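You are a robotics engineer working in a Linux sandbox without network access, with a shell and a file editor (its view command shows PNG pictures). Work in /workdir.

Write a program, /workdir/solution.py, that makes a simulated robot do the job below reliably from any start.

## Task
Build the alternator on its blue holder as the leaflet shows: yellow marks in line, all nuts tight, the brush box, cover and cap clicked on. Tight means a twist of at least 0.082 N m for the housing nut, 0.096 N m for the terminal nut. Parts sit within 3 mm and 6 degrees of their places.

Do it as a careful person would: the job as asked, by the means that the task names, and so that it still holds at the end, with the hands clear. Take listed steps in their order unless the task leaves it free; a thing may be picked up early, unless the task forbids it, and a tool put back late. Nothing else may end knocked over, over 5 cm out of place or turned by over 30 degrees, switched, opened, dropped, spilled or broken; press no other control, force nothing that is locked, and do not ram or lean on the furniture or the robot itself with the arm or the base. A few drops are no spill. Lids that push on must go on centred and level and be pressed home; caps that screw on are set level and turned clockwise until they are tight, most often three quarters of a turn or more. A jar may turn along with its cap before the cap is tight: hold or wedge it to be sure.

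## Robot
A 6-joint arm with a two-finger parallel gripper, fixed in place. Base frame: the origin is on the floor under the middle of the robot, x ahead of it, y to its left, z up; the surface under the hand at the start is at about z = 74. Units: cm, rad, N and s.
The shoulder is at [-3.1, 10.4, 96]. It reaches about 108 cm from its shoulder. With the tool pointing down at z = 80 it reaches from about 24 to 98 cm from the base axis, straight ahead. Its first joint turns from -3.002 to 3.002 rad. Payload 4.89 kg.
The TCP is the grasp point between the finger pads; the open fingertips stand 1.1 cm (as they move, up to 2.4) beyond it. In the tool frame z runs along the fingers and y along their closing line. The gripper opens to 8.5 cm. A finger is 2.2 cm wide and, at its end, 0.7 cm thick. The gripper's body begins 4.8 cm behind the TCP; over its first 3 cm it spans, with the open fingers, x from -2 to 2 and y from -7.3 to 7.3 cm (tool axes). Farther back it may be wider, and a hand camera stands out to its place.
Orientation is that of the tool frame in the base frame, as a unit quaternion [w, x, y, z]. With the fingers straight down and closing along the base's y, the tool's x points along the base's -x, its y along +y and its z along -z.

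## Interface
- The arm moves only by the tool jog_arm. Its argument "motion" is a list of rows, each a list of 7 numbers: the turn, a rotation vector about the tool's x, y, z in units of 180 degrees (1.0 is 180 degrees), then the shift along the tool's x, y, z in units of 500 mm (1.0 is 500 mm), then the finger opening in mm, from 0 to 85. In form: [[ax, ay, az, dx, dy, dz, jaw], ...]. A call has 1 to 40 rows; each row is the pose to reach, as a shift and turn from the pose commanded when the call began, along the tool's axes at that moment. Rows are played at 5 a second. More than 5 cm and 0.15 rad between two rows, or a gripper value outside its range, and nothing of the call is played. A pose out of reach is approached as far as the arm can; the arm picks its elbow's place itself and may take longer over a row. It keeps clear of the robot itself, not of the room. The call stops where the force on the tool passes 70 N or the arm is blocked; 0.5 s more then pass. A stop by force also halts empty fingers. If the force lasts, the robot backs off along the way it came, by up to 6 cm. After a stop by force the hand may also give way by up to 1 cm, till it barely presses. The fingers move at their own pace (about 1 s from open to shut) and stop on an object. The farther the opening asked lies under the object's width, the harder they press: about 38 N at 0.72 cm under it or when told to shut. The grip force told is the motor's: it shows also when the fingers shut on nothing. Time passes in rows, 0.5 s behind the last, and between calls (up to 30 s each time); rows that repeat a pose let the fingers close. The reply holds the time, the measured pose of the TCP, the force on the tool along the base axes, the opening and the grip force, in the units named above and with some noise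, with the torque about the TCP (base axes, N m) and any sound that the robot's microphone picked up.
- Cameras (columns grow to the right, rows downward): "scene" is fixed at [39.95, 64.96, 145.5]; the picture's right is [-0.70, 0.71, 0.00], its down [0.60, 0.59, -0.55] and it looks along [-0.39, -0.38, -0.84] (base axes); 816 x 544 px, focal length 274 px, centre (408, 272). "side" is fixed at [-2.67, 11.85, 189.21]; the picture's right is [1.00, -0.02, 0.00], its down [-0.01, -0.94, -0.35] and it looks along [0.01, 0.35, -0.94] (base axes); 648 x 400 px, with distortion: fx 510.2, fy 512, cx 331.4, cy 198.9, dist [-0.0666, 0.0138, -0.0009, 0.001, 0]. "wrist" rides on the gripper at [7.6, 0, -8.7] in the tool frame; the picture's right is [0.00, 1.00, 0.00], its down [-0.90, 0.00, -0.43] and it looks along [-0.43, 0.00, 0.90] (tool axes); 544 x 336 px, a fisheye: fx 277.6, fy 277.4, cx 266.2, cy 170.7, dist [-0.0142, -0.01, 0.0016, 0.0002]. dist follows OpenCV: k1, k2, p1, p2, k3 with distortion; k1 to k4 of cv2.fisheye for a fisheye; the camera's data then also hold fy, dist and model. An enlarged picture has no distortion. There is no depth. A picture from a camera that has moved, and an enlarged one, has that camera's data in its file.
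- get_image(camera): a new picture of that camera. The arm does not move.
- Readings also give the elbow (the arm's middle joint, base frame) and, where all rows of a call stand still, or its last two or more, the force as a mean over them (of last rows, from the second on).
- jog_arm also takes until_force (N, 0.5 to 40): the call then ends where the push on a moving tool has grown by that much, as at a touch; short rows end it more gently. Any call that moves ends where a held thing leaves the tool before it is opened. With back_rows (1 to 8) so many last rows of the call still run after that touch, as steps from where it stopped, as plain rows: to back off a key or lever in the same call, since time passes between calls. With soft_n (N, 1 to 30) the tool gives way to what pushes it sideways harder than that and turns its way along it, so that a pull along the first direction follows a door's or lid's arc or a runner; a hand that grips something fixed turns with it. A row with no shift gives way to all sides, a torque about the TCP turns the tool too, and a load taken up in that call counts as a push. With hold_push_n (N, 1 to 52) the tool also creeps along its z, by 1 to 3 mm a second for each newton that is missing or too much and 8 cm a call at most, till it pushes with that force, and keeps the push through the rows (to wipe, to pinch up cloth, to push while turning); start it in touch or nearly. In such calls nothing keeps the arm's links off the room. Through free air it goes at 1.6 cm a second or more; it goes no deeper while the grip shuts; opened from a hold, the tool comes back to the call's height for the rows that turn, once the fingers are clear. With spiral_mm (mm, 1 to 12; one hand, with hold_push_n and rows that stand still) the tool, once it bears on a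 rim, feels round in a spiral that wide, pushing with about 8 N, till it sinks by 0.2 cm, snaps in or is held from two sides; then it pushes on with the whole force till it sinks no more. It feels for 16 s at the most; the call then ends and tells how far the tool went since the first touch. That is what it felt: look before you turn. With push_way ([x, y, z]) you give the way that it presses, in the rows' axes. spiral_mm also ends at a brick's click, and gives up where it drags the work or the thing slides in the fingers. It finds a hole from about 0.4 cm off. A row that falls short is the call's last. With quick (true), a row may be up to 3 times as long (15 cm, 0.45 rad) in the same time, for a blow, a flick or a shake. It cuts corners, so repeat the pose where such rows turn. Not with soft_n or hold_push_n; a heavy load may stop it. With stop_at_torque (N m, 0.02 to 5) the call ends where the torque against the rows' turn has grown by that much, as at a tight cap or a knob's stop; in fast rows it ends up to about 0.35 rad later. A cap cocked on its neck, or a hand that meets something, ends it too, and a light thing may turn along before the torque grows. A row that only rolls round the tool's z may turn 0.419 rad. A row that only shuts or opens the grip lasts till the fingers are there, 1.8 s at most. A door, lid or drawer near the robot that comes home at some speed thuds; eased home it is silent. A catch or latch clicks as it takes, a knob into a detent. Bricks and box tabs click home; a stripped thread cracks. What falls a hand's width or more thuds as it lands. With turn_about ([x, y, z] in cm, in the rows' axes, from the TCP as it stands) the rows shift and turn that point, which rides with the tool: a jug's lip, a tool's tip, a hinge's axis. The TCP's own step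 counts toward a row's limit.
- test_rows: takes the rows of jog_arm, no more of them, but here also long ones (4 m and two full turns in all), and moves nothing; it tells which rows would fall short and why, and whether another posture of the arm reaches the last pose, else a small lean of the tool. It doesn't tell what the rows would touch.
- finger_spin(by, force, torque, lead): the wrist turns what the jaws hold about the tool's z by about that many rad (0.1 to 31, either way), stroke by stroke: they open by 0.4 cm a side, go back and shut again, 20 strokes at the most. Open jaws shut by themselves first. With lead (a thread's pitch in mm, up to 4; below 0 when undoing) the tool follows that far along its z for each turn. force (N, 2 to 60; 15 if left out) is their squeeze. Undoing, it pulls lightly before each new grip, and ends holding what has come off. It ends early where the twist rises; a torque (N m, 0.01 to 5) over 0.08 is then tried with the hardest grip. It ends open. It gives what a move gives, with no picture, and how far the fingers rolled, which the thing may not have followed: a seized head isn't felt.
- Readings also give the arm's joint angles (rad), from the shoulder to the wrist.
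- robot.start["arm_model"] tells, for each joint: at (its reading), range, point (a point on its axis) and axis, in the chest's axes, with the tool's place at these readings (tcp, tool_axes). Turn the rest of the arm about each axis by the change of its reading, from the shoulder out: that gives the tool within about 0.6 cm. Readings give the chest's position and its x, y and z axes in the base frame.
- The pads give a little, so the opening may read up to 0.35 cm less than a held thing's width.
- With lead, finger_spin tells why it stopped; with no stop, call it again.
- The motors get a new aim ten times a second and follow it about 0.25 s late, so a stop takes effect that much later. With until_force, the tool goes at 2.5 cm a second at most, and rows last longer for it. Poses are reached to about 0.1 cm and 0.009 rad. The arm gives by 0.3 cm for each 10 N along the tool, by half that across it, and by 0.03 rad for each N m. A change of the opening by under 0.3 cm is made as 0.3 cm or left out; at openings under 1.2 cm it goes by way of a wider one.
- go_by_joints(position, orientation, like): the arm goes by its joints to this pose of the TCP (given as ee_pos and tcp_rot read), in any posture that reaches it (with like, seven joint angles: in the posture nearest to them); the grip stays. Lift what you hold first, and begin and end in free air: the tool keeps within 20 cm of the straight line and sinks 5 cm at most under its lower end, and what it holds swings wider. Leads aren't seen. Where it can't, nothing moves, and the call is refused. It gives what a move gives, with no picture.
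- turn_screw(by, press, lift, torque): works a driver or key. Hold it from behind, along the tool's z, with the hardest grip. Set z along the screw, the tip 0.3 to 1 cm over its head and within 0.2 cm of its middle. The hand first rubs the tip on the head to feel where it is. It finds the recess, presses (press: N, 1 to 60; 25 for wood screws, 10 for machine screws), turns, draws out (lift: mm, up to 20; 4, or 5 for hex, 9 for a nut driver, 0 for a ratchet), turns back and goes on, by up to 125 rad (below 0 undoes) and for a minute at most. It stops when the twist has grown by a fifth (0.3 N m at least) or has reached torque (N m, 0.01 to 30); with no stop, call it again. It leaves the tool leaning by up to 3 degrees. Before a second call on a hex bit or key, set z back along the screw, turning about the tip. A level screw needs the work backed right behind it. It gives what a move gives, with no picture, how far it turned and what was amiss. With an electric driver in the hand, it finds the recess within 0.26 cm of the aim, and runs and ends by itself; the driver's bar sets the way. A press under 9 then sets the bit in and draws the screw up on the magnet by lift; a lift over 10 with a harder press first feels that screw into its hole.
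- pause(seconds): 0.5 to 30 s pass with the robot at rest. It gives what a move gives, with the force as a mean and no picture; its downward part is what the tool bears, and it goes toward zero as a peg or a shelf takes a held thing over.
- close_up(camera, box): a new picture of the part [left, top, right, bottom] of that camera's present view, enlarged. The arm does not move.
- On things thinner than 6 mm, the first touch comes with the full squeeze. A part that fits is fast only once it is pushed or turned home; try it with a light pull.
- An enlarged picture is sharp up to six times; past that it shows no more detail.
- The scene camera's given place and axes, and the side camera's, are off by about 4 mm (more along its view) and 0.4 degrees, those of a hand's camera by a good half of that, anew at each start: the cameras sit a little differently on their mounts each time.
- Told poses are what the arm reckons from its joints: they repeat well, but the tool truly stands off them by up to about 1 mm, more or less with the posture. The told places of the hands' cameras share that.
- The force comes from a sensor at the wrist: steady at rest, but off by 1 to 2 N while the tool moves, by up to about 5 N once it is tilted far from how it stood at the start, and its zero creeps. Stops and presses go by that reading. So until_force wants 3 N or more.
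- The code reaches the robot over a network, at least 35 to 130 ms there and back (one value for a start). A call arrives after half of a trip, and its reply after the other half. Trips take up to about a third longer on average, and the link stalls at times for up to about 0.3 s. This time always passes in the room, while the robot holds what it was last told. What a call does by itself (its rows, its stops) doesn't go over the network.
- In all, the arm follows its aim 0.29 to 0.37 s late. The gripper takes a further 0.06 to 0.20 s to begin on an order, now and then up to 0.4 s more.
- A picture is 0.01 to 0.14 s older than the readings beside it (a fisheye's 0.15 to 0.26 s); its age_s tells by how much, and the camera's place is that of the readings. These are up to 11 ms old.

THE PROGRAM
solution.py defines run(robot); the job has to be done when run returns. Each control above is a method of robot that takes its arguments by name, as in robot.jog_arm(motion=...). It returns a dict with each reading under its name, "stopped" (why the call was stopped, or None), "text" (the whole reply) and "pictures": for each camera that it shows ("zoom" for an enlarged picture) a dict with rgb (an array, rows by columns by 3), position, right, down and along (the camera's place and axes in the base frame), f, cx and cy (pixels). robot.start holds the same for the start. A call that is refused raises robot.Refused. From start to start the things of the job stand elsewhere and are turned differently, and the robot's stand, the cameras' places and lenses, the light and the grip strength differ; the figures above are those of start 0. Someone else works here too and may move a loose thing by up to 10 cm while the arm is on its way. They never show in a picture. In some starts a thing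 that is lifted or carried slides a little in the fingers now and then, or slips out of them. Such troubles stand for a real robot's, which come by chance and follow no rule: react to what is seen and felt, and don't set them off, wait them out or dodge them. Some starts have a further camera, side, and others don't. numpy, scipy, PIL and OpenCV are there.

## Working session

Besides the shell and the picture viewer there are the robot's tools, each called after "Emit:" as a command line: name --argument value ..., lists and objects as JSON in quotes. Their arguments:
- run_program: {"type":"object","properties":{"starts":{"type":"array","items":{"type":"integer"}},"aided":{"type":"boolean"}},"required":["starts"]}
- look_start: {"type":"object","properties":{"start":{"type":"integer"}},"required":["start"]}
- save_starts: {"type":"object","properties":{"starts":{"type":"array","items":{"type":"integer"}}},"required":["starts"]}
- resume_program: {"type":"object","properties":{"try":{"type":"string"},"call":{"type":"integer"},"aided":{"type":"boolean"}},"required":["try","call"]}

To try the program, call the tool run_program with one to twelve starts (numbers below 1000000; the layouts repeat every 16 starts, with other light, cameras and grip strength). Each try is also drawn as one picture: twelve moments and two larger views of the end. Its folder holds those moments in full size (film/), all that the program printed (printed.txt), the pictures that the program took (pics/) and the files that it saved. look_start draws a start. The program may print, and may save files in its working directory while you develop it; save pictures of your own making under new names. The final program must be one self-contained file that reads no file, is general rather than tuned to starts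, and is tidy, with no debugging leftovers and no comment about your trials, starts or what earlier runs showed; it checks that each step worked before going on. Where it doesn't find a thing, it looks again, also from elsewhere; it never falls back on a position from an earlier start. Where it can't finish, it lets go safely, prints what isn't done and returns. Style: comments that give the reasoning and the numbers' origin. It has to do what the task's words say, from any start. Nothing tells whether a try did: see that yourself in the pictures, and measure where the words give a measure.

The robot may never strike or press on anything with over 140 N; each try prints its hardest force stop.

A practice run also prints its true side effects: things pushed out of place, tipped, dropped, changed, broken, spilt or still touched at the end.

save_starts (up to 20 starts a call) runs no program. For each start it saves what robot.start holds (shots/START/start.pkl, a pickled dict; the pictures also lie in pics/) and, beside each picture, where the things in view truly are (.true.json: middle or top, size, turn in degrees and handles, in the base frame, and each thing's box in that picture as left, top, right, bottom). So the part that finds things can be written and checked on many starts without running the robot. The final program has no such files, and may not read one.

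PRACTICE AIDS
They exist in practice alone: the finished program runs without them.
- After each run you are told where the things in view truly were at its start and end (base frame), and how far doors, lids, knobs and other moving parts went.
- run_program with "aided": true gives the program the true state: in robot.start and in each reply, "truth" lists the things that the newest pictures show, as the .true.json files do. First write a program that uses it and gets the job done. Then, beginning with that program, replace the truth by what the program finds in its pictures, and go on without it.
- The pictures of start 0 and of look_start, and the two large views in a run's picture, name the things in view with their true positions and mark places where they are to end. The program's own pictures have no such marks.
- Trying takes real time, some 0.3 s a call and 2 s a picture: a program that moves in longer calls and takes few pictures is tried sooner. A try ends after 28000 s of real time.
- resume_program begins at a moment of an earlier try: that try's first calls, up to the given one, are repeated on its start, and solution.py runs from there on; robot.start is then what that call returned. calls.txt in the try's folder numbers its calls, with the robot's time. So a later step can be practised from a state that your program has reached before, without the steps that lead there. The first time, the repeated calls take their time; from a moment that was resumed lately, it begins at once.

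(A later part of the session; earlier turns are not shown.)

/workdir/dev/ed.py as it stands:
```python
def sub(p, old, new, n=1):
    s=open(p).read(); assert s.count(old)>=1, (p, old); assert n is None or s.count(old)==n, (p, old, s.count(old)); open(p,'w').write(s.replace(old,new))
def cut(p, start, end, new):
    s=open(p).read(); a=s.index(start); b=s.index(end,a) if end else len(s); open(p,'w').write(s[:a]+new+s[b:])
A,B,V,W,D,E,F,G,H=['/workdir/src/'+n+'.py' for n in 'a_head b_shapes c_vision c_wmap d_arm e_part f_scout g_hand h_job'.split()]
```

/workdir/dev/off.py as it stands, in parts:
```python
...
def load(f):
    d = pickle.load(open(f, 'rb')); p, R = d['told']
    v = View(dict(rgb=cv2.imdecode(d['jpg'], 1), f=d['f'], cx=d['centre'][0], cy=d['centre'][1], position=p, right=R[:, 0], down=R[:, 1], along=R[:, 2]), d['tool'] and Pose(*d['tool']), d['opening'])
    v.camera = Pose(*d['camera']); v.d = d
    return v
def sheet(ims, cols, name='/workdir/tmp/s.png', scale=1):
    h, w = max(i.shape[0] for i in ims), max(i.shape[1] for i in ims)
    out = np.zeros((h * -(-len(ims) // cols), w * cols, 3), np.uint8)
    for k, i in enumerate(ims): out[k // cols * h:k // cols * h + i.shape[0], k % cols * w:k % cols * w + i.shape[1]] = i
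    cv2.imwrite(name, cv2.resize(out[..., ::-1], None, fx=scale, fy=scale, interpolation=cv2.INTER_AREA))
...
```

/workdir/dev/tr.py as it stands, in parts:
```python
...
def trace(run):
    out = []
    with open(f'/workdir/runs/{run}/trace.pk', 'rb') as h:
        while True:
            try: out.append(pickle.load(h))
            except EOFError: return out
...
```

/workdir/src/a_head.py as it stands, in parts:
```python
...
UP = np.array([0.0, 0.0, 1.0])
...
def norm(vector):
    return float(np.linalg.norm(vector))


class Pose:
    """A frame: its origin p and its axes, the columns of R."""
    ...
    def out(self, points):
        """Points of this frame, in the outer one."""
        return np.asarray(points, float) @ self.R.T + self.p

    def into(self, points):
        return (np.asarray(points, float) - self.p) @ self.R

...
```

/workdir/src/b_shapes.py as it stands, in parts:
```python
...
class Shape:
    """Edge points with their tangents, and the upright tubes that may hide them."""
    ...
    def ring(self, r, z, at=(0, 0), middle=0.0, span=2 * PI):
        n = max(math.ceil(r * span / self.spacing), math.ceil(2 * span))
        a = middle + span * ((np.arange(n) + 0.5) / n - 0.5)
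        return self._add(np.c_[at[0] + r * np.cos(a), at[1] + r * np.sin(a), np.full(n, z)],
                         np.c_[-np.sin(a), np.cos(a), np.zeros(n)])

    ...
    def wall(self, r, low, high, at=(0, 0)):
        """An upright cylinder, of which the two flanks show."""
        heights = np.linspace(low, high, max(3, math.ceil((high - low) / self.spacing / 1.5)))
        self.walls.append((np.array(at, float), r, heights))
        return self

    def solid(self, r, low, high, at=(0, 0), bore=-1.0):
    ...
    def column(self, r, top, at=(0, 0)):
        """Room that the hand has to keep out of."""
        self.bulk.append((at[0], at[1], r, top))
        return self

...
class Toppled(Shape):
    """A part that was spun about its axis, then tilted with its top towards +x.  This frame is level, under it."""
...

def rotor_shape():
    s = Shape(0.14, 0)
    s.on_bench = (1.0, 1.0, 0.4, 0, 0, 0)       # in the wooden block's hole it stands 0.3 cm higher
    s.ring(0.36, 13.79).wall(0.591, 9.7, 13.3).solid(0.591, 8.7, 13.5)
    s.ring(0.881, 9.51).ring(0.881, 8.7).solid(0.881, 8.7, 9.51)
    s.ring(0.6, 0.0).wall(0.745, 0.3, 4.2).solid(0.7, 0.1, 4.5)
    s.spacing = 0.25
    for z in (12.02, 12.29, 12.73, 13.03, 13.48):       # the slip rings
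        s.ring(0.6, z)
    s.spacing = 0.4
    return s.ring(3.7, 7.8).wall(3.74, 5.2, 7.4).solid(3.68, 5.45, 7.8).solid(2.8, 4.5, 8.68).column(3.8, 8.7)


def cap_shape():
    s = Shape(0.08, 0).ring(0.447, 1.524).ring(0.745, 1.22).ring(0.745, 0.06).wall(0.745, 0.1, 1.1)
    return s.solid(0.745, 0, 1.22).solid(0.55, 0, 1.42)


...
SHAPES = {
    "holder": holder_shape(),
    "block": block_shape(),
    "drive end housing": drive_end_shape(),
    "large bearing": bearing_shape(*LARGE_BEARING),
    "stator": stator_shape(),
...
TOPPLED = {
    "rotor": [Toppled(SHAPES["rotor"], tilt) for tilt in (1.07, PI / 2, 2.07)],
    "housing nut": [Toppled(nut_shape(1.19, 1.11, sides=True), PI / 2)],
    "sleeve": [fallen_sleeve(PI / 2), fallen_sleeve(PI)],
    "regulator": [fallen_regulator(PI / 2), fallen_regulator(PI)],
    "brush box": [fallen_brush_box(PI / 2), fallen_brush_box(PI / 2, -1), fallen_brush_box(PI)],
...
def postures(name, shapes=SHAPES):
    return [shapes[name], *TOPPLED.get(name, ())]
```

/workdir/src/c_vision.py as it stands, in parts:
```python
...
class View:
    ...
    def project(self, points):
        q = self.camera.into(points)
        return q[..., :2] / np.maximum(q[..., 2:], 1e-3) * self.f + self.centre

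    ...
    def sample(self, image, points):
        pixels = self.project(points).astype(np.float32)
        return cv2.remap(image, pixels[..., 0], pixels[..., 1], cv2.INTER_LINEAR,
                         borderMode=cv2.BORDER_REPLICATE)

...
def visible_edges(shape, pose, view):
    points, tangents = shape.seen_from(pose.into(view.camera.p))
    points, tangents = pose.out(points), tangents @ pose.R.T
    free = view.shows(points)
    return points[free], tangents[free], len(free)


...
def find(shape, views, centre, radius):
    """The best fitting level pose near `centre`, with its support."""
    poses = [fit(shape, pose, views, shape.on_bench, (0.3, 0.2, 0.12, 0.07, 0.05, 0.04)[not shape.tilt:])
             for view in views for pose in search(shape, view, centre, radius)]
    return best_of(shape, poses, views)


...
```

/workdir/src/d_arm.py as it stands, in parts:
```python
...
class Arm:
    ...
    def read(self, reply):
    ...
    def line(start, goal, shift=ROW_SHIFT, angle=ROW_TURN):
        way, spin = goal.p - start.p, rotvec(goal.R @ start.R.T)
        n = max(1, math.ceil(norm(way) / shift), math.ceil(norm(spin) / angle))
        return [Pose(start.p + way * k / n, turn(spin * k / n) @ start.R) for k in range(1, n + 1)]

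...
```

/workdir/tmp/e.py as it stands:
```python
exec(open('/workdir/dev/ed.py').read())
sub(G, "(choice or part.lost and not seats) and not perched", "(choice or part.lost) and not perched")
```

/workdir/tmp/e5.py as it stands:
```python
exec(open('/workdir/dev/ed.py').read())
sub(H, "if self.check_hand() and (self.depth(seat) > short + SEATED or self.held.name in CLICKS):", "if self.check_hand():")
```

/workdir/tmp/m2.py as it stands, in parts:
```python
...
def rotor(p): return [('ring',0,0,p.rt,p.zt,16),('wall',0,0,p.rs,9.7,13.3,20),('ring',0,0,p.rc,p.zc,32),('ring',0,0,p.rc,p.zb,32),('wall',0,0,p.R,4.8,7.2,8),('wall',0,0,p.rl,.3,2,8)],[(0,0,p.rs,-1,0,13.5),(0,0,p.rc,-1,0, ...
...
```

View /workdir/tmp/s1.png

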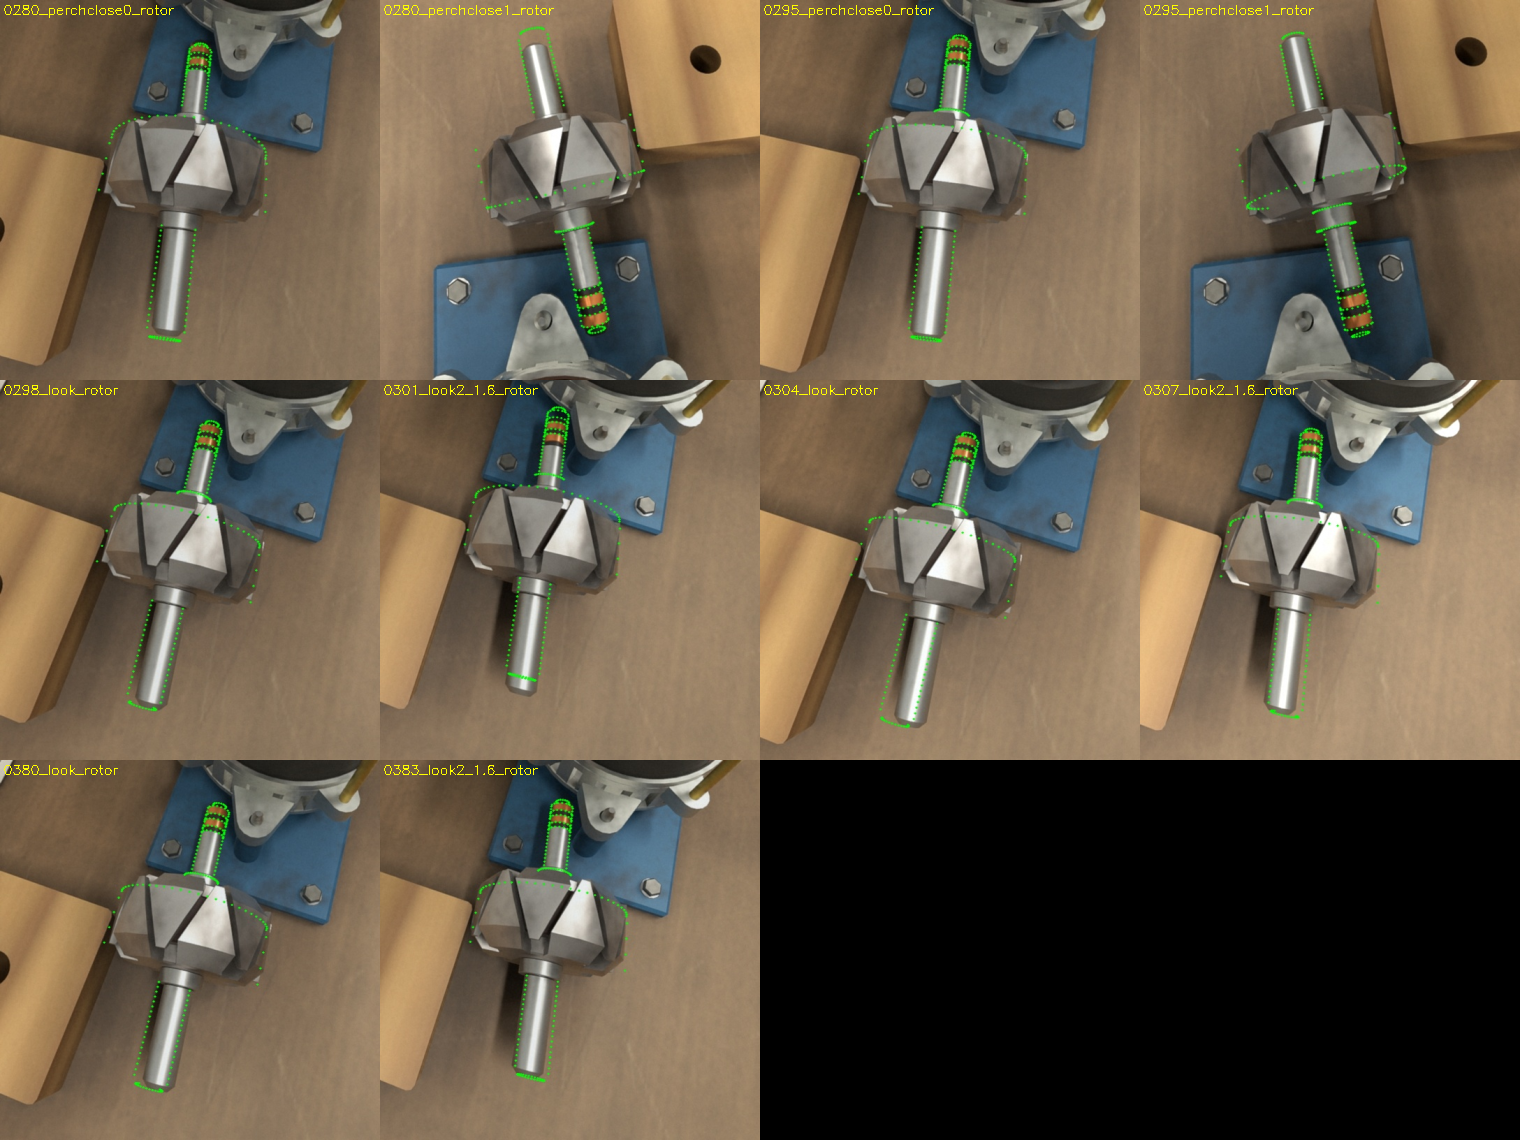

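```bash
cd /workdir; cat dev/off.py; ls runs/045_start64/*0295* runs/045_start66/*0325* runs/045_start70/*023*; cat > tmp/r1.py <<'E'
import sys; sys.path.insert(0,'/workdir/dev')
from off import *
import glob
ims=[]
for f in sorted(glob.glob('runs/045_start64/v0295_perchclose*.pk')+glob.glob('runs/045_start66/v0325_perchclose*.pk')):
    d=pickle.load(open(f,'rb')); v=load(f); v=v[0] if isinstance(v,tuple) else v
    pose=Pose(*d['pose']); own=pose@TOPPLED['rotor'][1].rest
    eye=own.into(v.camera.p); side=np.cross(UP,eye); side/=norm(side)
    z,r=np.meshgrid(np.arange(-0.5,14.5,0.01),np.arange(-4.3,4.3,0.01)[::-1])
    pts=own.out(z[...,None]*UP+r[...,None]*side)
    im=v.sample(v.rgb,pts)[...,::-1].copy()
    for k in range(0,15): cv2.line(im,(50+100*k,0),(50+100*k,25),(0,255,0),1); cv2.putText(im,str(k),(52+100*k,20),0,0.5,(0,255,0))
    for k in range(-4,5): cv2.line(im,(0,430-100*k),(25,430-100*k),(0,255,0),1)
    ims.append(cv2.resize(im,None,fx=0.66,fy=0.66,interpolation=cv2.INTER_AREA)); print(eye)
cv2.imwrite('tmp/s.png',np.vstack([np.hstack(ims[:2]),np.hstack(ims[2:4])]))
E
python3 tmp/r1.py
```

```text
import pickle, glob, sys, time
for f in sorted(glob.glob('/workdir/src/[a-y]_*.py')): exec(open(f).read())
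np.set_printoptions(suppress=True, precision=2, linewidth=170)
def load(f):
    d = pickle.load(open(f, 'rb')); p, R = d['told']
    v = View(dict(rgb=cv2.imdecode(d['jpg'], 1), f=d['f'], cx=d['centre'][0], cy=d['centre'][1], position=p, right=R[:, 0], down=R[:, 1], along=R[:, 2]), d['tool'] and Pose(*d['tool']), d['opening'])
    v.camera = Pose(*d['camera']); v.d = d
    return v
def sheet(ims, cols, name='/workdir/tmp/s.png', scale=1):
    h, w = max(i.shape[0] for i in ims), max(i.shape[1] for i in ims)
    out = np.zeros((h * -(-len(ims) // cols), w * cols, 3), np.uint8)
    for k, i in enumerate(ims): out[k // cols * h:k // cols * h + i.shape[0], k % cols * w:k % cols * w + i.shape[1]] = i
    cv2.imwrite(name, cv2.resize(out[..., ::-1], None, fx=scale, fy=scale, interpolation=cv2.INTER_AREA))
RUNS = sorted(glob.glob('/workdir/runs/01[89]_*/truth.pk'), key=lambda f: int(f.split('start')[1].split('/')[0]))
NAMES = {'wound stator': 'stator', 'small rotor': 'rotor', 'bearing sleeve': 'sleeve', 'small rectifier': 'rectifier', 'blue regulator': 'regulator', 'terminal bush': 'bush', 'end cover': 'cover', 'terminal cap': 'cap'}
def survey(f):
    d = pickle.load(open(f, 'rb')); H = Pose(*d['holder']); things = []
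    for t in d['truth']:
        n = NAMES.get(t['name'], t['name']); pose = Pose.level([*t['centre'][:2], t['foot_top_z'][0]], math.radians(t['yaw']))
        off = {'rectifier': (0, -1.33, 0), 'brush box': (0, .68, 0), 'drive end housing': (-.28, 0, 0)}.get(n, (0, 0, 0))
        things.append((n, pose @ Pose(off)))
    return H, [load(g) for g in sorted(glob.glob(f.replace('truth.pk', 's*.pk')))], things
runs/045_start64/v0295_perchclose0_rotor.jpg
runs/045_start64/v0295_perchclose0_rotor.pk
runs/045_start64/v0295_perchclose1_rotor.jpg
runs/045_start64/v0295_perchclose1_rotor.pk
runs/045_start66/v0325_perchclose0_rotor.jpg
runs/045_start66/v0325_perchclose0_rotor.pk
runs/045_start66/v0325_perchclose1_rotor.jpg
runs/045_start66/v0325_perchclose1_rotor.pk
runs/045_start70/v0232_look2_2.1_rotor.jpg
runs/045_start70/v0232_look2_2.1_rotor.pk
[-23.32  -0.6    1.76]
[-23.57  -0.88  10.53]
[-23.73   4.28   4.53]
[-23.8   -4.58   6.38]
```

View /workdir/tmp/s.png

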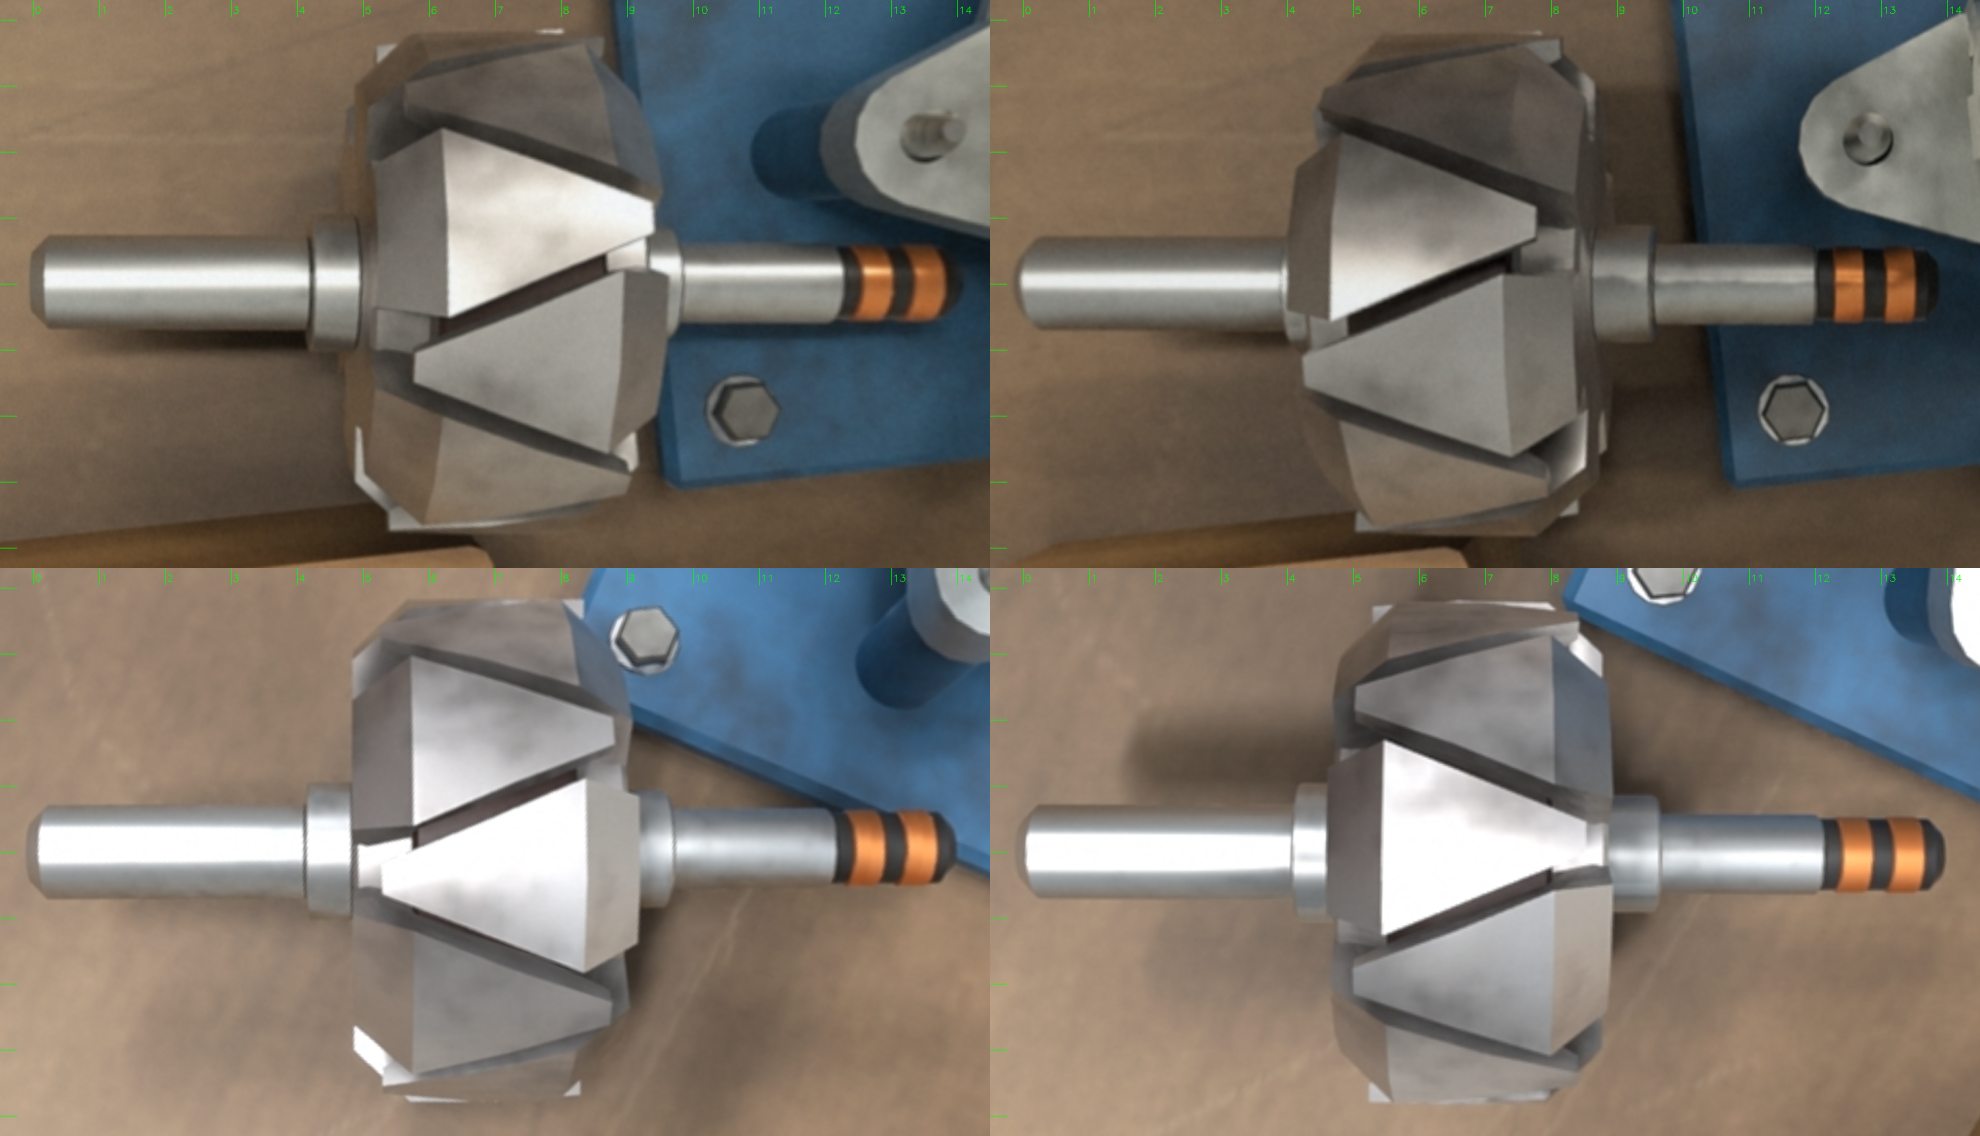

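```bash
cd /workdir; cat > tmp/e.py <<'E'
exec(open('/workdir/dev/ed.py').read())
cut(B, "def rotor_shape():", "def cap_shape():", '''def rotor_shape(sides=False):
    s = Shape(0.14, 0)
    s.on_bench = (1.0, 1.0, 0.4, 0, 0, 0)       # in the wooden block's hole it stands 0.3 cm higher
    s.ring(0.36, 13.79).wall(0.591, 9.7, 13.3).solid(0.591, 8.7, 13.5)
    s.ring(0.881, 9.51).ring(0.881, 8.7).solid(0.881, 8.7, 9.51)
    s.ring(0.52, 0.0).wall(0.7, 0.3, 4.0).solid(0.69, 0.1, 4.5)
    s.spacing = 0.25
    for z in (12.02, 12.29, 12.73, 13.03, 13.48):       # the slip rings
        s.ring(0.6, z)
    if sides:
        s.ring(1.0, 4.1).wall(1.0, 4.15, 4.65).solid(0.99, 4.1, 4.75).wall(0.881, 8.85, 9.45)
        s.ring(2.9, 4.72).ring(2.9, 8.72).wall(3.75, 5.6, 7.9)
    else:
        s.spacing = 0.4
        s.ring(3.7, 7.8).wall(3.74, 5.2, 7.4)
    return s.solid(3.68, 5.45, 7.8).solid(2.8, 4.72, 8.68).column(3.8, 8.7)


''')
sub(B, 'Toppled(SHAPES["rotor"], tilt)', 'Toppled(rotor_shape(sides=True), tilt)')
E
python3 tmp/e.py; cat > tmp/r2.py <<'E'
import sys; sys.path.insert(0,'/workdir/dev')
from off import *
fs=sorted(glob.glob('runs/0[23-4]*/v*look2_[12].*rotor.pk')+glob.glob('runs/045*/v*perchclose*rotor.pk'))
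ims=[]
for f in fs[::max(1,len(fs)//24)]:
    v=load(f); p=Pose(*v.d['pose']); foot=np.r_[p.p[:2],74.02]
    res=[(*find(s,[v],foot,1.5),s) for s in postures('rotor')]
    sc,pose,s=max(res,key=lambda e:e[0])
    print(f[5:], np.array([r[0] for r in res]), pose.p, round(pose.yaw,2))
    im=v.rgb.copy()
    for u in v.project(visible_edges(s,pose,v)[0]): cv2.circle(im,(int(u[0]*8),int(u[1]*8)),10,(0,255,0),-1,cv2.LINE_AA,3)
    ims.append(cv2.resize(im,(300,300)))
sheet(ims[-18:],6)
E
python3 tmp/r2.py
```

```text
028_start1/v0241_look2_1.1_rotor.pk [0.19 0.56 0.15 0.19] [14.8  49.3  74.05] -2.35
030_start6/v0055_look2_1.6_rotor.pk [0.2  0.19 0.59 0.18] [55.77 59.74 74.03] 3.1
030_start6/v0065_look2_1.6_rotor.pk [0.22 0.17 0.6  0.17] [55.79 59.76 74.03] 3.1
030_start6/v0075_look2_1.6_rotor.pk [0.22 0.17 0.61 0.17] [55.81 59.74 74.03] 3.1
030_start6/v0085_look2_1.6_rotor.pk [0.18 0.17 0.59 0.17] [55.78 59.76 74.03] 3.1
030_start6/v0095_look2_1.6_rotor.pk [0.22 0.15 0.57 0.13] [55.76 59.75 74.  ] 3.1
038_start49/v0100_look2_1.1_rotor.pk [0.28 0.51 0.11 0.16] [31.81 57.62 74.04] -0.61
038_start55/v0225_look2_1.1_rotor.pk [0.21 0.59 0.12 0.21] [14.99 40.71 74.01] 0.55
045_start64/v0280_perchclose0_rotor.pk [0.21 0.32 0.62 0.16] [-10.39  58.19  74.02] 0.12
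045_start64/v0280_perchclose1_rotor.pk [0.25 0.38 0.55 0.26] [-10.44  58.2   73.99] 0.12
045_start64/v0295_perchclose0_rotor.pk [0.18 0.16 0.6  0.32] [-10.37  58.19  74.01] 0.12
045_start64/v0295_perchclose1_rotor.pk [0.25 0.36 0.57 0.25] [-10.39  58.21  73.98] 0.12
045_start64/v0301_look2_1.6_rotor.pk [0.29 0.3  0.48 0.31] [-10.41  58.39  74.01] 0.08
045_start64/v0307_look2_1.6_rotor.pk [0.27 0.33 0.66 0.33] [-10.37  58.18  74.01] 0.11
045_start64/v0319_look2_1.6_rotor.pk [0.28 0.22 0.13 0.12] [-8.21 58.35 73.97] -0.0
045_start64/v0331_look2_1.1_rotor.pk [0.31 0.24 0.58 0.36] [-10.42  58.2   73.99] 0.12
045_start64/v0343_look2_2.1_rotor.pk [0.31 0.36 0.56 0.42] [-10.4   58.2   73.99] 0.12
045_start64/v0383_look2_1.6_rotor.pk [0.29 0.15 0.6  0.29] [-10.39  58.17  74.02] 0.11
045_start66/v0325_perchclose0_rotor.pk [0.22 0.26 0.47 0.32] [56.32  0.93 73.97] -0.43
045_start66/v0325_perchclose1_rotor.pk [0.2  0.12 0.56 0.29] [56.34  0.96 73.97] -0.43
045_start66/v0333_look2_1.6_rotor.pk [0.16 0.29 0.69 0.33] [56.3   0.94 73.98] -0.43
045_start66/v0339_look2_1.6_rotor.pk [0.22 0.27 0.52 0.31] [56.31  0.92 73.99] -0.43
045_start67/v0265_perchclose0_rotor.pk [0.47 0.15 0.08 0.11] [68.53  9.57 73.97] 0.0
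045_start67/v0265_perchclose1_rotor.pk [0.46 0.23 0.13 0.13] [68.86 11.08 73.82] 0.0
045_start69/v0073_look2_1.1_rotor.pk [0.17 0.5  0.12 0.18] [28.17 71.01 74.03] -0.74
045_start70/v0232_look2_2.1_rotor.pk [0.32 0.19 0.14 0.53] [22.36 66.69 74.03] 0.59
```

View /workdir/tmp/s.png

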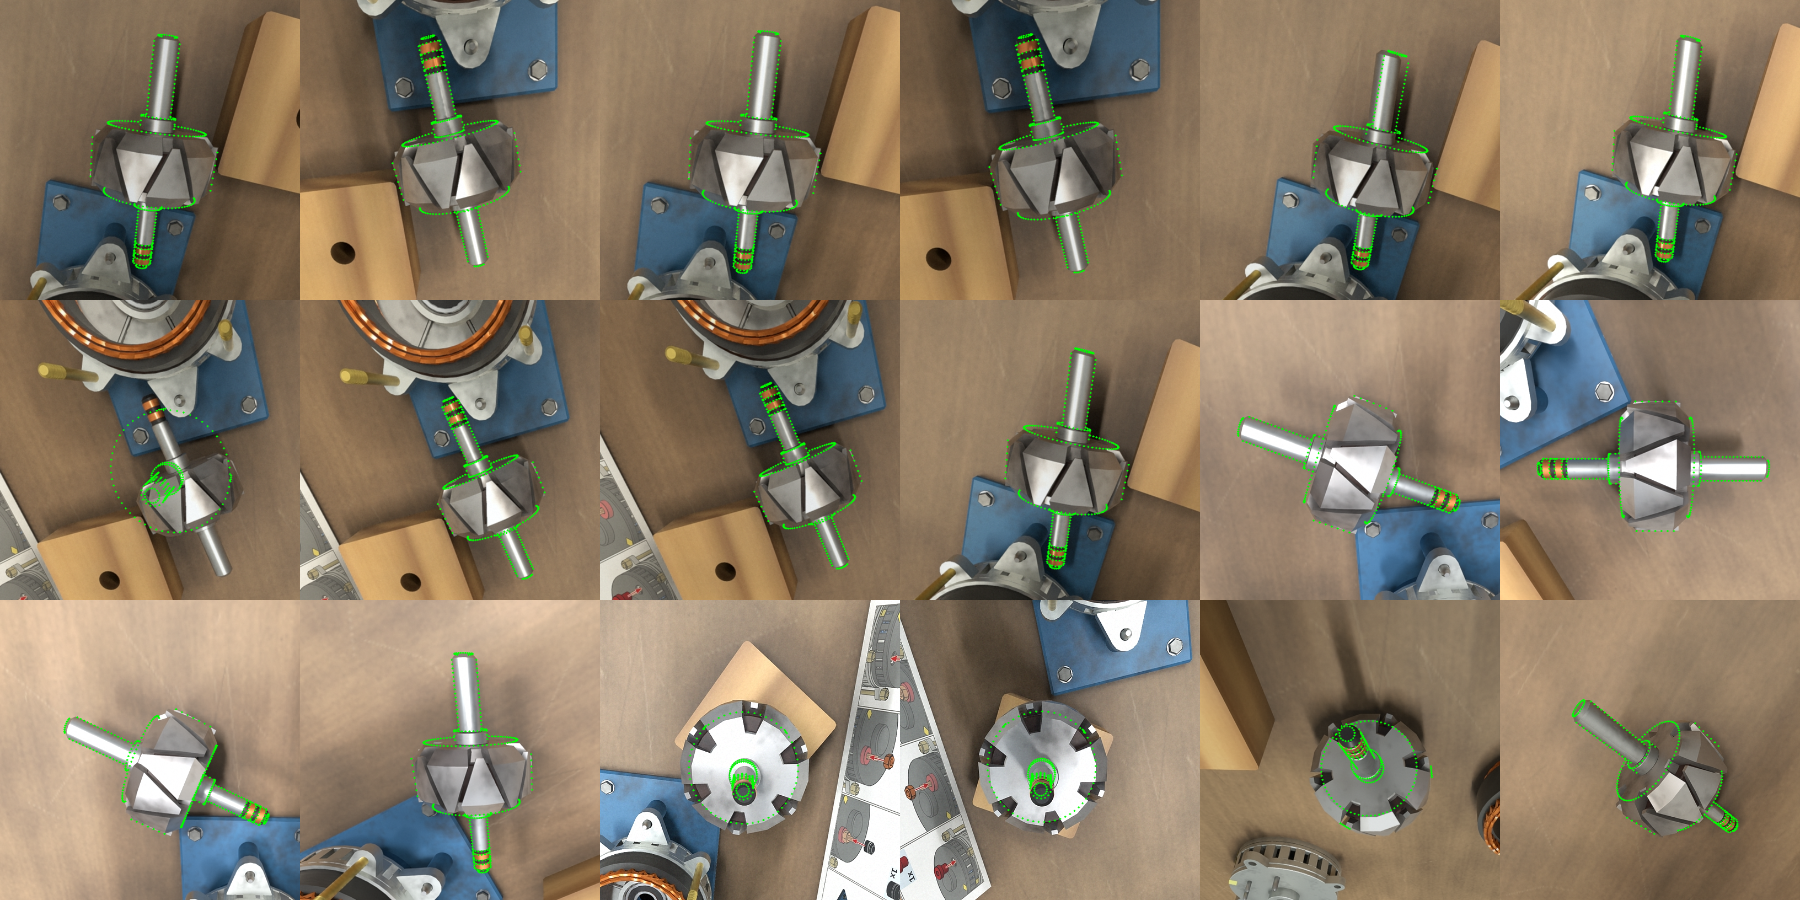

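```bash
cd /workdir; cat > tmp/dr.py <<'E'
import pickle,glob,re,numpy as np
np.set_printoptions(suppress=True,precision=1,linewidth=200)
for d in sorted(glob.glob('runs/0[3-4]*_start*')):
    try: f=open(d+'/trace.pk','rb')
    except: continue
    T=[]
    while True:
        try: T.append(pickle.load(f))
        except EOFError: break
    try: L=open(d+'/log.txt').read().splitlines()
    except: L=open(d+'/printed.txt').read().splitlines()
    cal=[l for l in L if 'calibrated' in l]
    if not cal: continue
    H=np.array(re.findall(r'\] \[([-\d. ]+)\]',cal[0].split('calibrated')[1])[0].split(),float)
    for i,(n,name,kw,r) in enumerate(T):
        if 'left the tool' in (r.get('stopped') or ''):
            g=[l for l in L if 'gripped' in l and int(l[1:].split()[0])<=n]
            if not g: continue
            gn=int(g[-1][1:].split()[0]); p0=np.array(next(t[3]['ee_pos'] for t in T if t[0]==gn)); t0=next(t[3]['time'] for t in T if t[0]==gn)
            p=np.array(r['ee_pos']); nxt=[l for l in L if l.startswith('[') and int(l[1:].split()[0])>n and ('search' in l or 'perchclose' in l)]
            print(d[5:], g[-1].split('gripped ')[1].split('[')[0], 'dt %.1f up %.1f along %.1f toholder %.1f'%(r['time']-t0,p[2]-p0[2],np.linalg.norm((p-p0)[:2]),np.linalg.norm((p-H)[:2])), r['stopped'][11:17], len(kw['motion']), p[:2], nxt and nxt[0].split('] ',1)[1][:95])
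E
python3 tmp/dr.py
```

```text
030_start4 rotor 1.2  dt 6.6 up 3.6 along 30.5 toholder 33.2 row 17 17 [12.9 42. ] search rotor 0.0 (array([13.025, 41.968, 73.936]), 6.36541662669309e-23)
030_start4 large bearing 3.48  dt 4.9 up 7.1 along 21.2 toholder 0.1 row 13 13 [45.5 49. ] search large bearing 0.0 None
031_start8 drive end housing 4.47  dt 2.2 up 7.6 along 0.0 toholder 33.0 row 7: 7 [43.  14.7] search drive end housing 0.0 (array([42.667, 14.962, 74.106]), -2.0553747958141675)
031_start8 large bearing 3.48  dt 4.1 up 15.2 along 19.2 toholder 9.5 row 10 17 [ 59.9 -21.8] perchclose0 large bearing [ 58.678 -25.486  74.068] -0.0 tilt 0.008 sup 0.83 
033_start45 slip ring housing 2.95  dt 2.2 up 3.3 along 0.4 toholder 35.7 row 5: 5 [37.4 86.4] search slip ring housing 0.0 (array([37.204, 86.304, 73.99 ]), 2.032981495845254)
034_start32 large bearing 3.48  dt 5.2 up 7.1 along 12.9 toholder 0.0 row 12 12 [ 2.5 56.7] perchclose0 large bearing [ 3.075 56.855 79.179] -0.117 tilt 0.706 sup 0.88 
034_start32 cover 3.35  dt 3.5 up 10.9 along 10.0 toholder 31.7 row 6: 34 [29.4 73.5] perchclose0 cover [30.327 76.396 74.045] 2.846 tilt 0.003 sup 0.90 
034_start36 rotor 1.16  dt 2.1 up 5.5 along 0.0 toholder 33.2 row 6: 6 [12.9 41.8] search rotor 0.0 (array([13.014, 41.824, 73.904]), -7.290836125118165e-23)
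034_start36 housing nut 1.2  dt 4.0 up 3.5 along 14.8 toholder 22.4 row 7: 19 [61.8 33.6] search housing nut 0.0 (array([66.774, 28.904, 74.029]), 0.5359748882005945)
034_start36 rectifier 1.68  dt 3.8 up 14.9 along 8.1 toholder 16.2 row 6: 14 [59.  40.1] perchclose0 rectifier [60.319 36.209 74.052] -0.696 tilt 0.004 sup 0.92 
034_start38 drive end housing 4.49  dt 2.1 up 5.5 along 0.0 toholder 28.1 row 6: 6 [20.9 56. ] search drive end housing 0.0 (array([20.914, 56.038, 74.074]), 2.1431421763357292)
038_start55 large bearing 3.48  dt 3.4 up 16.2 along 6.0 toholder 9.6 row 6: 14 [58.9 36.2] perchclose0 large bearing [53.574 40.759 76.692] -0.019 tilt 1.362 sup 0.39 
038_start55 slip ring housing 2.96  dt 3.7 up 15.2 along 10.4 toholder 14.3 row 6: 12 [44.2 53.4] perchclose0 slip ring housing [41.482 54.525 74.102] -0.694 tilt 0.002 sup 0.83 
039_start102 large bearing 3.48  dt 3.5 up 11.4 along 13.3 toholder 12.0 row 7: 16 [55.4 42.4] perchclose0 large bearing [57.301 38.53  73.986] -0.033 tilt 0.014 sup 0.79 
039_start102 stator 1.27  dt 4.3 up 18.9 along 16.5 toholder 25.2 row 9: 20 [27.7 66. ] search stator 0.0 (array([23.551, 72.561, 73.986]), 4.685057818977945e-13)
039_start102 rectifier 1.67  dt 4.0 up 14.8 along 6.1 toholder 18.0 row 7: 20 [65.8 46.3] perchclose0 rectifier [69.695 42.58  74.687] 1.03 tilt 0.537 sup 0.20 
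039_start104 rectifier 1.68  dt 3.8 up 8.9 along 3.4 toholder 13.1 row 7: 28 [ 65.2 -25.1] perchclose0 rectifier [ 66.447 -29.52   74.02 ] 2.211 tilt 0.006 sup 0.93 
045_start66 large bearing 3.49  dt 2.3 up 5.6 along 0.1 toholder 11.9 row 6: 6 [ 51.8 -19. ] perchclose0 large bearing [ 52.672 -14.984  73.949] 0.0 tilt 0.000 sup 0.84 
045_start67 regulator 1.41  dt 8.1 up 1.6 along 22.7 toholder 14.6 row 1: 11 [48.4 -8.7] search regulator 1.571 (array([47.794, -9.097, 74.064]), -2.8182262811988656)
045_start67 bush 1.76  dt 1.2 up 0.8 along 0.0 toholder 13.6 row 4: 7 [ 56.8 -15.2] search bush 1.35 (array([ 56.864, -15.242,  74.059]), 2.1191605905337427)
045_start68 drive end housing 4.48  dt 1.8 up 5.5 along 0.0 toholder 20.7 row 6: 6 [26.4 57.2] perchclose0 drive end housing [26.275 57.424 74.087] -1.934 tilt 0.000 sup 0.91 
045_start71 drive end housing 4.48  dt 2.1 up 5.6 along 0.1 toholder 16.4 row 6: 6 [40.  41.3] perchclose0 drive end housing [40.03  41.363 74.033] -2.445 tilt 0.000 sup 0.92 
```

```bash
cd /workdir; sed -n '/DROP housing nut/,$p' runs/045_start67/log.txt | grep -v "stroke\|levels" | cut -c1-165 | head -100
```

```text
[461 847s] DROP housing nut row 6 of 11 at [ 4.308  4.361 16.028]
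[464 850s] TRUE [([32.9, -26.5, 0.4], 0), ([15.0, -10.2, 0.4], 0), ([5.0, 3.1, 1.4], 90), ([29.4, -18.4, 0.4], 0)]
[473 866s] perch0 housing nut [61.661 -2.487 87.761] 0.297 tilt 0.047 sup 0.63 
[479 906s] perchclose0 housing nut [61.741 -2.405 87.353] 0.768 tilt 0.000 sup 0.66 
[488 920s] perch0 housing nut [61.028 -5.198 79.828] -0.075 tilt 0.252 sup 0.59 
[494 960s] perchclose0 housing nut [60.862 -5.007 80.173] -1.983 tilt 0.000 sup 0.22 
[498 964s] search housing nut 1.571 (array([72.093, -6.277, 74.035]), 1.6706824443937645)
[502 971s] look housing nut [73.504 -4.72  74.046] 0.178 tilt 0.000 sup 0.07 
[505 974s] look2_1.6 housing nut [73.647 -4.991 74.038] 0.281 tilt 0.000 sup 0.06 
[511 984s] search housing nut 0.0 (array([50.892, 11.521, 74.049]), 0.024493238734661138)
[516 991s] look housing nut [51.724 10.577 74.047] 0.581 tilt 0.000 sup 0.07 
[520 994s] look2_1.6 housing nut [51.825 10.726 74.055] -3.037 tilt 0.000 sup 0.07 
[527 1001s] search housing nut 1.571 (array([71.764, -9.548, 74.036]), -2.115176000676468)
[531 1009s] look housing nut [70.378 -8.004 74.047] -3.047 tilt 0.000 sup 0.07 
[534 1012s] look2_1.6 housing nut [70.23  -8.477 74.048] 2.922 tilt 0.000 sup 0.05 
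[540 1022s] search housing nut 1.571 (array([55.146, -4.155, 74.057]), -2.312687888738704)
[544 1029s] look housing nut [56.684 -5.627 74.045] 0.293 tilt 0.000 sup 0.48 
[548 1032s] look2_1.6 housing nut [56.52  -5.121 74.044] 0.326 tilt 0.000 sup 0.32 
[554 1042s] search housing nut 1.571 (array([68.235, -3.313, 74.042]), 2.3651897096488588)
[557 1049s] look housing nut [67.704 -1.808 74.046] -3.044 tilt 0.000 sup 0.27 
[560 1052s] look2_1.6 housing nut [66.653 -4.937 74.02 ] 3.094 tilt 0.000 sup 0.35 
[560 1052s] FAILED housing nut the housing nut would not go in
[566 1061s] look regulator [ 53.398 -35.233  74.05 ] 0.433 tilt 0.000 sup 0.95 
[569 1068s] gripped regulator 1.41 [ 0.33 -0.19  0.24] [ 0.022 -0.017 -0.008] lean 0.0
[570 1068s] grip regulator [ 53.406 -35.228  74.046] -2.709 tilt 0.000 sup 0.92 d=[ 0.008 -0.001  0.004] r=[0. 0. 0.]
[572 1073s] SOUND heard: thud
[572 1073s] DROP regulator row 9 of 20 at [ 9.3   -2.799 18.711]
[575 1076s] TRUE [([14.8, 7.7, 1.0], 0)]
[584 1091s] perch0 regulator [ 57.185 -10.287  73.61 ] 0.005 tilt 0.067 sup 0.64 
[591 1131s] perchclose0 regulator [ 57.161 -10.377  73.159] -0.001 tilt 0.063 sup 0.56 
[598 1142s] search regulator 1.571 (array([ 68.804, -17.187,  74.047]), 0.29424538124086197)
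[602 1150s] look regulator [ 69.865 -17.069  74.047] -2.839 tilt 0.000 sup 0.41 
[605 1153s] look2_0.0 regulator [ 69.26  -17.233  73.905] 1.872 tilt 0.000 sup 0.93 
[610 1158s] look regulator [ 69.264 -17.219  74.05 ] 1.873 tilt 0.000 sup 0.96 
[614 1161s] look2_0.0 regulator [ 69.266 -17.221  74.027] 1.872 tilt 0.000 sup 0.96 
[619 1176s] gripped regulator 1.41 [0.69 0.25 0.96] [ 0.024 -0.008  0.005] lean 0.2
[620 1176s] grip regulator [ 69.257 -17.206  74.023] 1.853 tilt 0.004 sup 0.93 d=[-0.018  0.005  0.001] r=[ 0.   -0.    0.02]
[625 1183s] hand regulator [48.219 -8.4   76.921] 1.904 tilt 0.019 sup 0.81 d=[0. 0. 0.] r=[0. 0. 0.]
[627 1184s] set down regulator [48.241 -8.491 74.047] 1.584
[632 1190s] hand regulator [47.838 -9.354 75.402] 1.124 tilt 0.112 sup 0.39 d=[ 0.661 -0.     1.679] r=[ 0.002  0.13  -0.015]
[634 1193s] set down regulator [48.241 -8.491 74.047] 1.604
[639 1198s] hand regulator [48.252 -8.479 76.836] 0.325 tilt 0.038 sup 0.32 d=[-0.027  0.005  0.069] r=[-0.001 -0.017 -0.02 ]
[641 1202s] set down regulator [48.241 -8.491 74.047] 1.615
[646 1209s] hand regulator [48.471 -5.56  75.55 ] 1.822 tilt 0.034 sup 0.21 d=[-0.007 -0.124  1.369] r=[-0.    -0.001  0.153]
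[648 1213s] set down regulator [48.229 -5.491 74.047] 0.155
[655 1220s] look regulator [47.813 -6.588 74.048] 1.907 tilt 0.000 sup 0.34 
[659 1222s] look2_0.0 regulator [47.812 -6.582 74.067] 1.907 tilt 0.000 sup 0.30 
[666 1231s] search regulator 1.571 (array([47.794, -9.097, 74.064]), -2.8182262811988656)
[670 1239s] look regulator [49.109 -8.327 74.049] -2.807 tilt 0.000 sup 0.41 
[674 1242s] look2_0.0 regulator [48.56  -8.673 73.999] 1.904 tilt 0.000 sup 0.95 
[678 1252s] gripped regulator 1.41 [-0.46  0.32  1.24] [-0.01   0.033  0.013] lean 0.0
[679 1252s] grip regulator [48.518 -8.665 73.995] -1.235 tilt 0.002 sup 0.68 d=[ 0.022 -0.037  0.004] r=[ 0.    -0.002 -0.002]
[684 1257s] hand regulator [58.028 -2.528 88.875] -1.565 tilt 0.005 sup 0.87 d=[0. 0. 0.] r=[0. 0. 0.]
[686 1261s] lowered depth -0.018 tips 12.266 F [-0.3  0.   1.8] T [-0.02 -0.05  0.02] w 1.41 stopped in row 8: the force on 
[694 1271s] CONFIRM regulator [ 0.044 -3.471 12.03 ] off [ 0.14  -0.018  0.004] tilt 0.001 yaw -0.006 sup [0.818 0.755 0.595 0.493]
[698 1276s] look rectifier [ 67.24  -25.365  74.037] -0.185 tilt 0.000 sup 0.94 
[701 1284s] gripped rectifier 1.68 [-0.35  0.37  0.66] [ 0.021  0.011 -0.009] lean 0.0
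[702 1284s] grip rectifier [ 67.223 -25.345  74.026] -0.188 tilt 0.002 sup 0.91 d=[ 0.017 -0.02   0.01 ] r=[0.002 0.    0.004]
[704 1287s] DROP rectifier row 4 of 15 at [10.818  3.699 20.182]
[707 1290s] TRUE [([23.7, 6.6, 0.9], 0)]
[716 1306s] perch0 rectifier [ 62.75  -10.223  74.263] -0.902 tilt 0.036 sup 0.34 
[719 1338s] search rectifier 0.0 (array([ 68.865, -27.261,  74.045]), 0.5745916274446236)
[722 1342s] look rectifier [ 68.863 -27.242  74.006] 0.571 tilt 0.000 sup 0.93 
[725 1350s] gripped rectifier 1.68 [-0.76  0.47  1.27] [-0.05  -0.017  0.032] lean 0.0
[726 1350s] grip rectifier [ 68.863 -27.169  74.004] 0.576 tilt 0.002 sup 0.91 d=[-0.039  0.062  0.001] r=[-0.002  0.    -0.005]
[730 1358s] hand rectifier [61.536 -2.447 95.23 ] -1.564 tilt 0.002 sup 0.93 d=[0. 0. 0.] r=[0. 0. 0.]
[732 1359s] stud stud [60.414 -5.844 92.517] -0.0 tilt 0.000 sup 0.52 d=[0.09  0.013 0.   ] r=[ 0.  0. -0.]
[734 1366s] lowered depth 0.015 tips 13.261 F [-0.4  0.5  1.3] T [-0.15 -0.11  0.03] w 1.68 stopped in row 25: the force o 
[742 1376s] CONFIRM rectifier [ 0.01   0.138 12.013] off [ 0.02  -0.006 -0.017] tilt 0.006 yaw 0.006 sup [0.858 0.856 0.539 0.321]
[746 1383s] look brush box [ 60.42  -35.773  74.01 ] 2.726 tilt 0.000 sup 0.90 
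[749 1390s] gripped brush box 3.68 [-0.8   0.36  1.35] [-0.027  0.023 -0.01 ] lean 0.0
[750 1390s] grip brush box [ 60.431 -35.75   73.987] 2.735 tilt 0.002 sup 0.97 d=[-0.001  0.025  0.022] r=[-0.    -0.002 -0.009]
[752 1394s] DROP brush box row 4 of 22 at [21.289  1.624  3.401]
[755 1396s] TRUE [([24.0, 1.3, 0.9], 180)]
[761 1404s] search brush box 0.0 (array([ 63.472, -26.453,  74.06 ]), -1.373237789398596)
[764 1410s] look brush box [ 63.53  -26.395  74.022] -1.352 tilt 0.000 sup 0.65 
[767 1413s] look2_3.1 brush box [ 63.539 -26.384  73.964] -1.334 tilt 0.000 sup 0.88 
[770 1418s] look brush box [ 63.528 -26.382  73.997] -1.335 tilt 0.000 sup 0.87 
[773 1420s] look2_3.1 brush box [ 63.526 -26.379  73.956] -1.334 tilt 0.000 sup 0.88 
[776 1429s] gripped brush box 3.68 [-0.2   0.59  1.22] [-0.026  0.026  0.014] lean 0.0
[777 1429s] grip brush box [ 63.441 -26.408  73.954] -1.336 tilt 0.000 sup 0.88 d=[0.008 0.09  0.002] r=[ 0.    -0.     0.002]
[781 1434s] hand brush box [ 63.364 -26.438  77.036] -1.336 tilt 0.001 sup 0.83 d=[0. 0. 0.] r=[0. 0. 0.]
[783 1438s] set down brush box [ 63.313 -26.431  74.047] -0.092
[788 1449s] look brush box [ 63.415 -26.367  74.018] -1.348 tilt 0.000 sup 0.73 
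[791 1452s] look2_3.1 brush box [ 63.39  -26.431  73.991] -1.334 tilt 0.000 sup 0.89 
[794 1457s] look brush box [ 63.359 -26.399  73.98 ] -1.334 tilt 0.000 sup 0.87 
[797 1460s] look2_3.1 brush box [ 63.365 -26.407  73.922] -1.335 tilt 0.000 sup 0.74 
[800 1468s] gripped brush box 3.71 [-0.77  0.32  1.59] [-0.025  0.023  0.009] lean 0.0
[801 1468s] grip brush box [ 63.298 -26.463  73.947] -1.348 tilt 0.002 sup 0.82 d=[-0.038 -0.078 -0.026] r=[-0.002 -0.     0.013]
[805 1472s] hand brush box [ 63.35  -26.463  77.028] -1.348 tilt 0.003 sup 0.83 d=[0. 0. 0.] r=[0. 0. 0.]
[807 1476s] set down brush box [ 63.313 -26.431  74.047] -0.09
[812 1483s] look brush box [ 63.394 -26.343  74.009] -1.349 tilt 0.000 sup 0.75 
[815 1486s] look2_3.1 brush box [ 63.355 -26.422  73.929] -1.335 tilt 0.000 sup 0.89 
[818 1491s] look brush box [ 63.368 -26.416  73.988] -1.334 tilt 0.000 sup 0.87 
[821 1494s] look2_3.1 brush box [ 63.367 -26.418  73.983] -1.335 tilt 0.000 sup 0.87 
[824 1503s] gripped brush box 3.68 [-1.05  0.1   1.44] [-0.027 -0.016 -0.002] lean 0.0
[825 1503s] grip brush box [ 63.286 -26.42   73.957] -1.332 tilt 0.001 sup 0.84 d=[ 0.016 -0.08   0.026] r=[ 0.     0.001 -0.002]
[829 1507s] hand brush box [ 63.293 -26.413  77.067] -1.333 tilt 0.003 sup 0.84 d=[0. 0. 0.] r=[0. 0. 0.]
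[831 1511s] set down brush box [ 63.313 -26.431  74.047] -0.09
[836 1518s] look brush box [ 63.343 -26.356  73.991] -1.349 tilt 0.000 sup 0.78 
```

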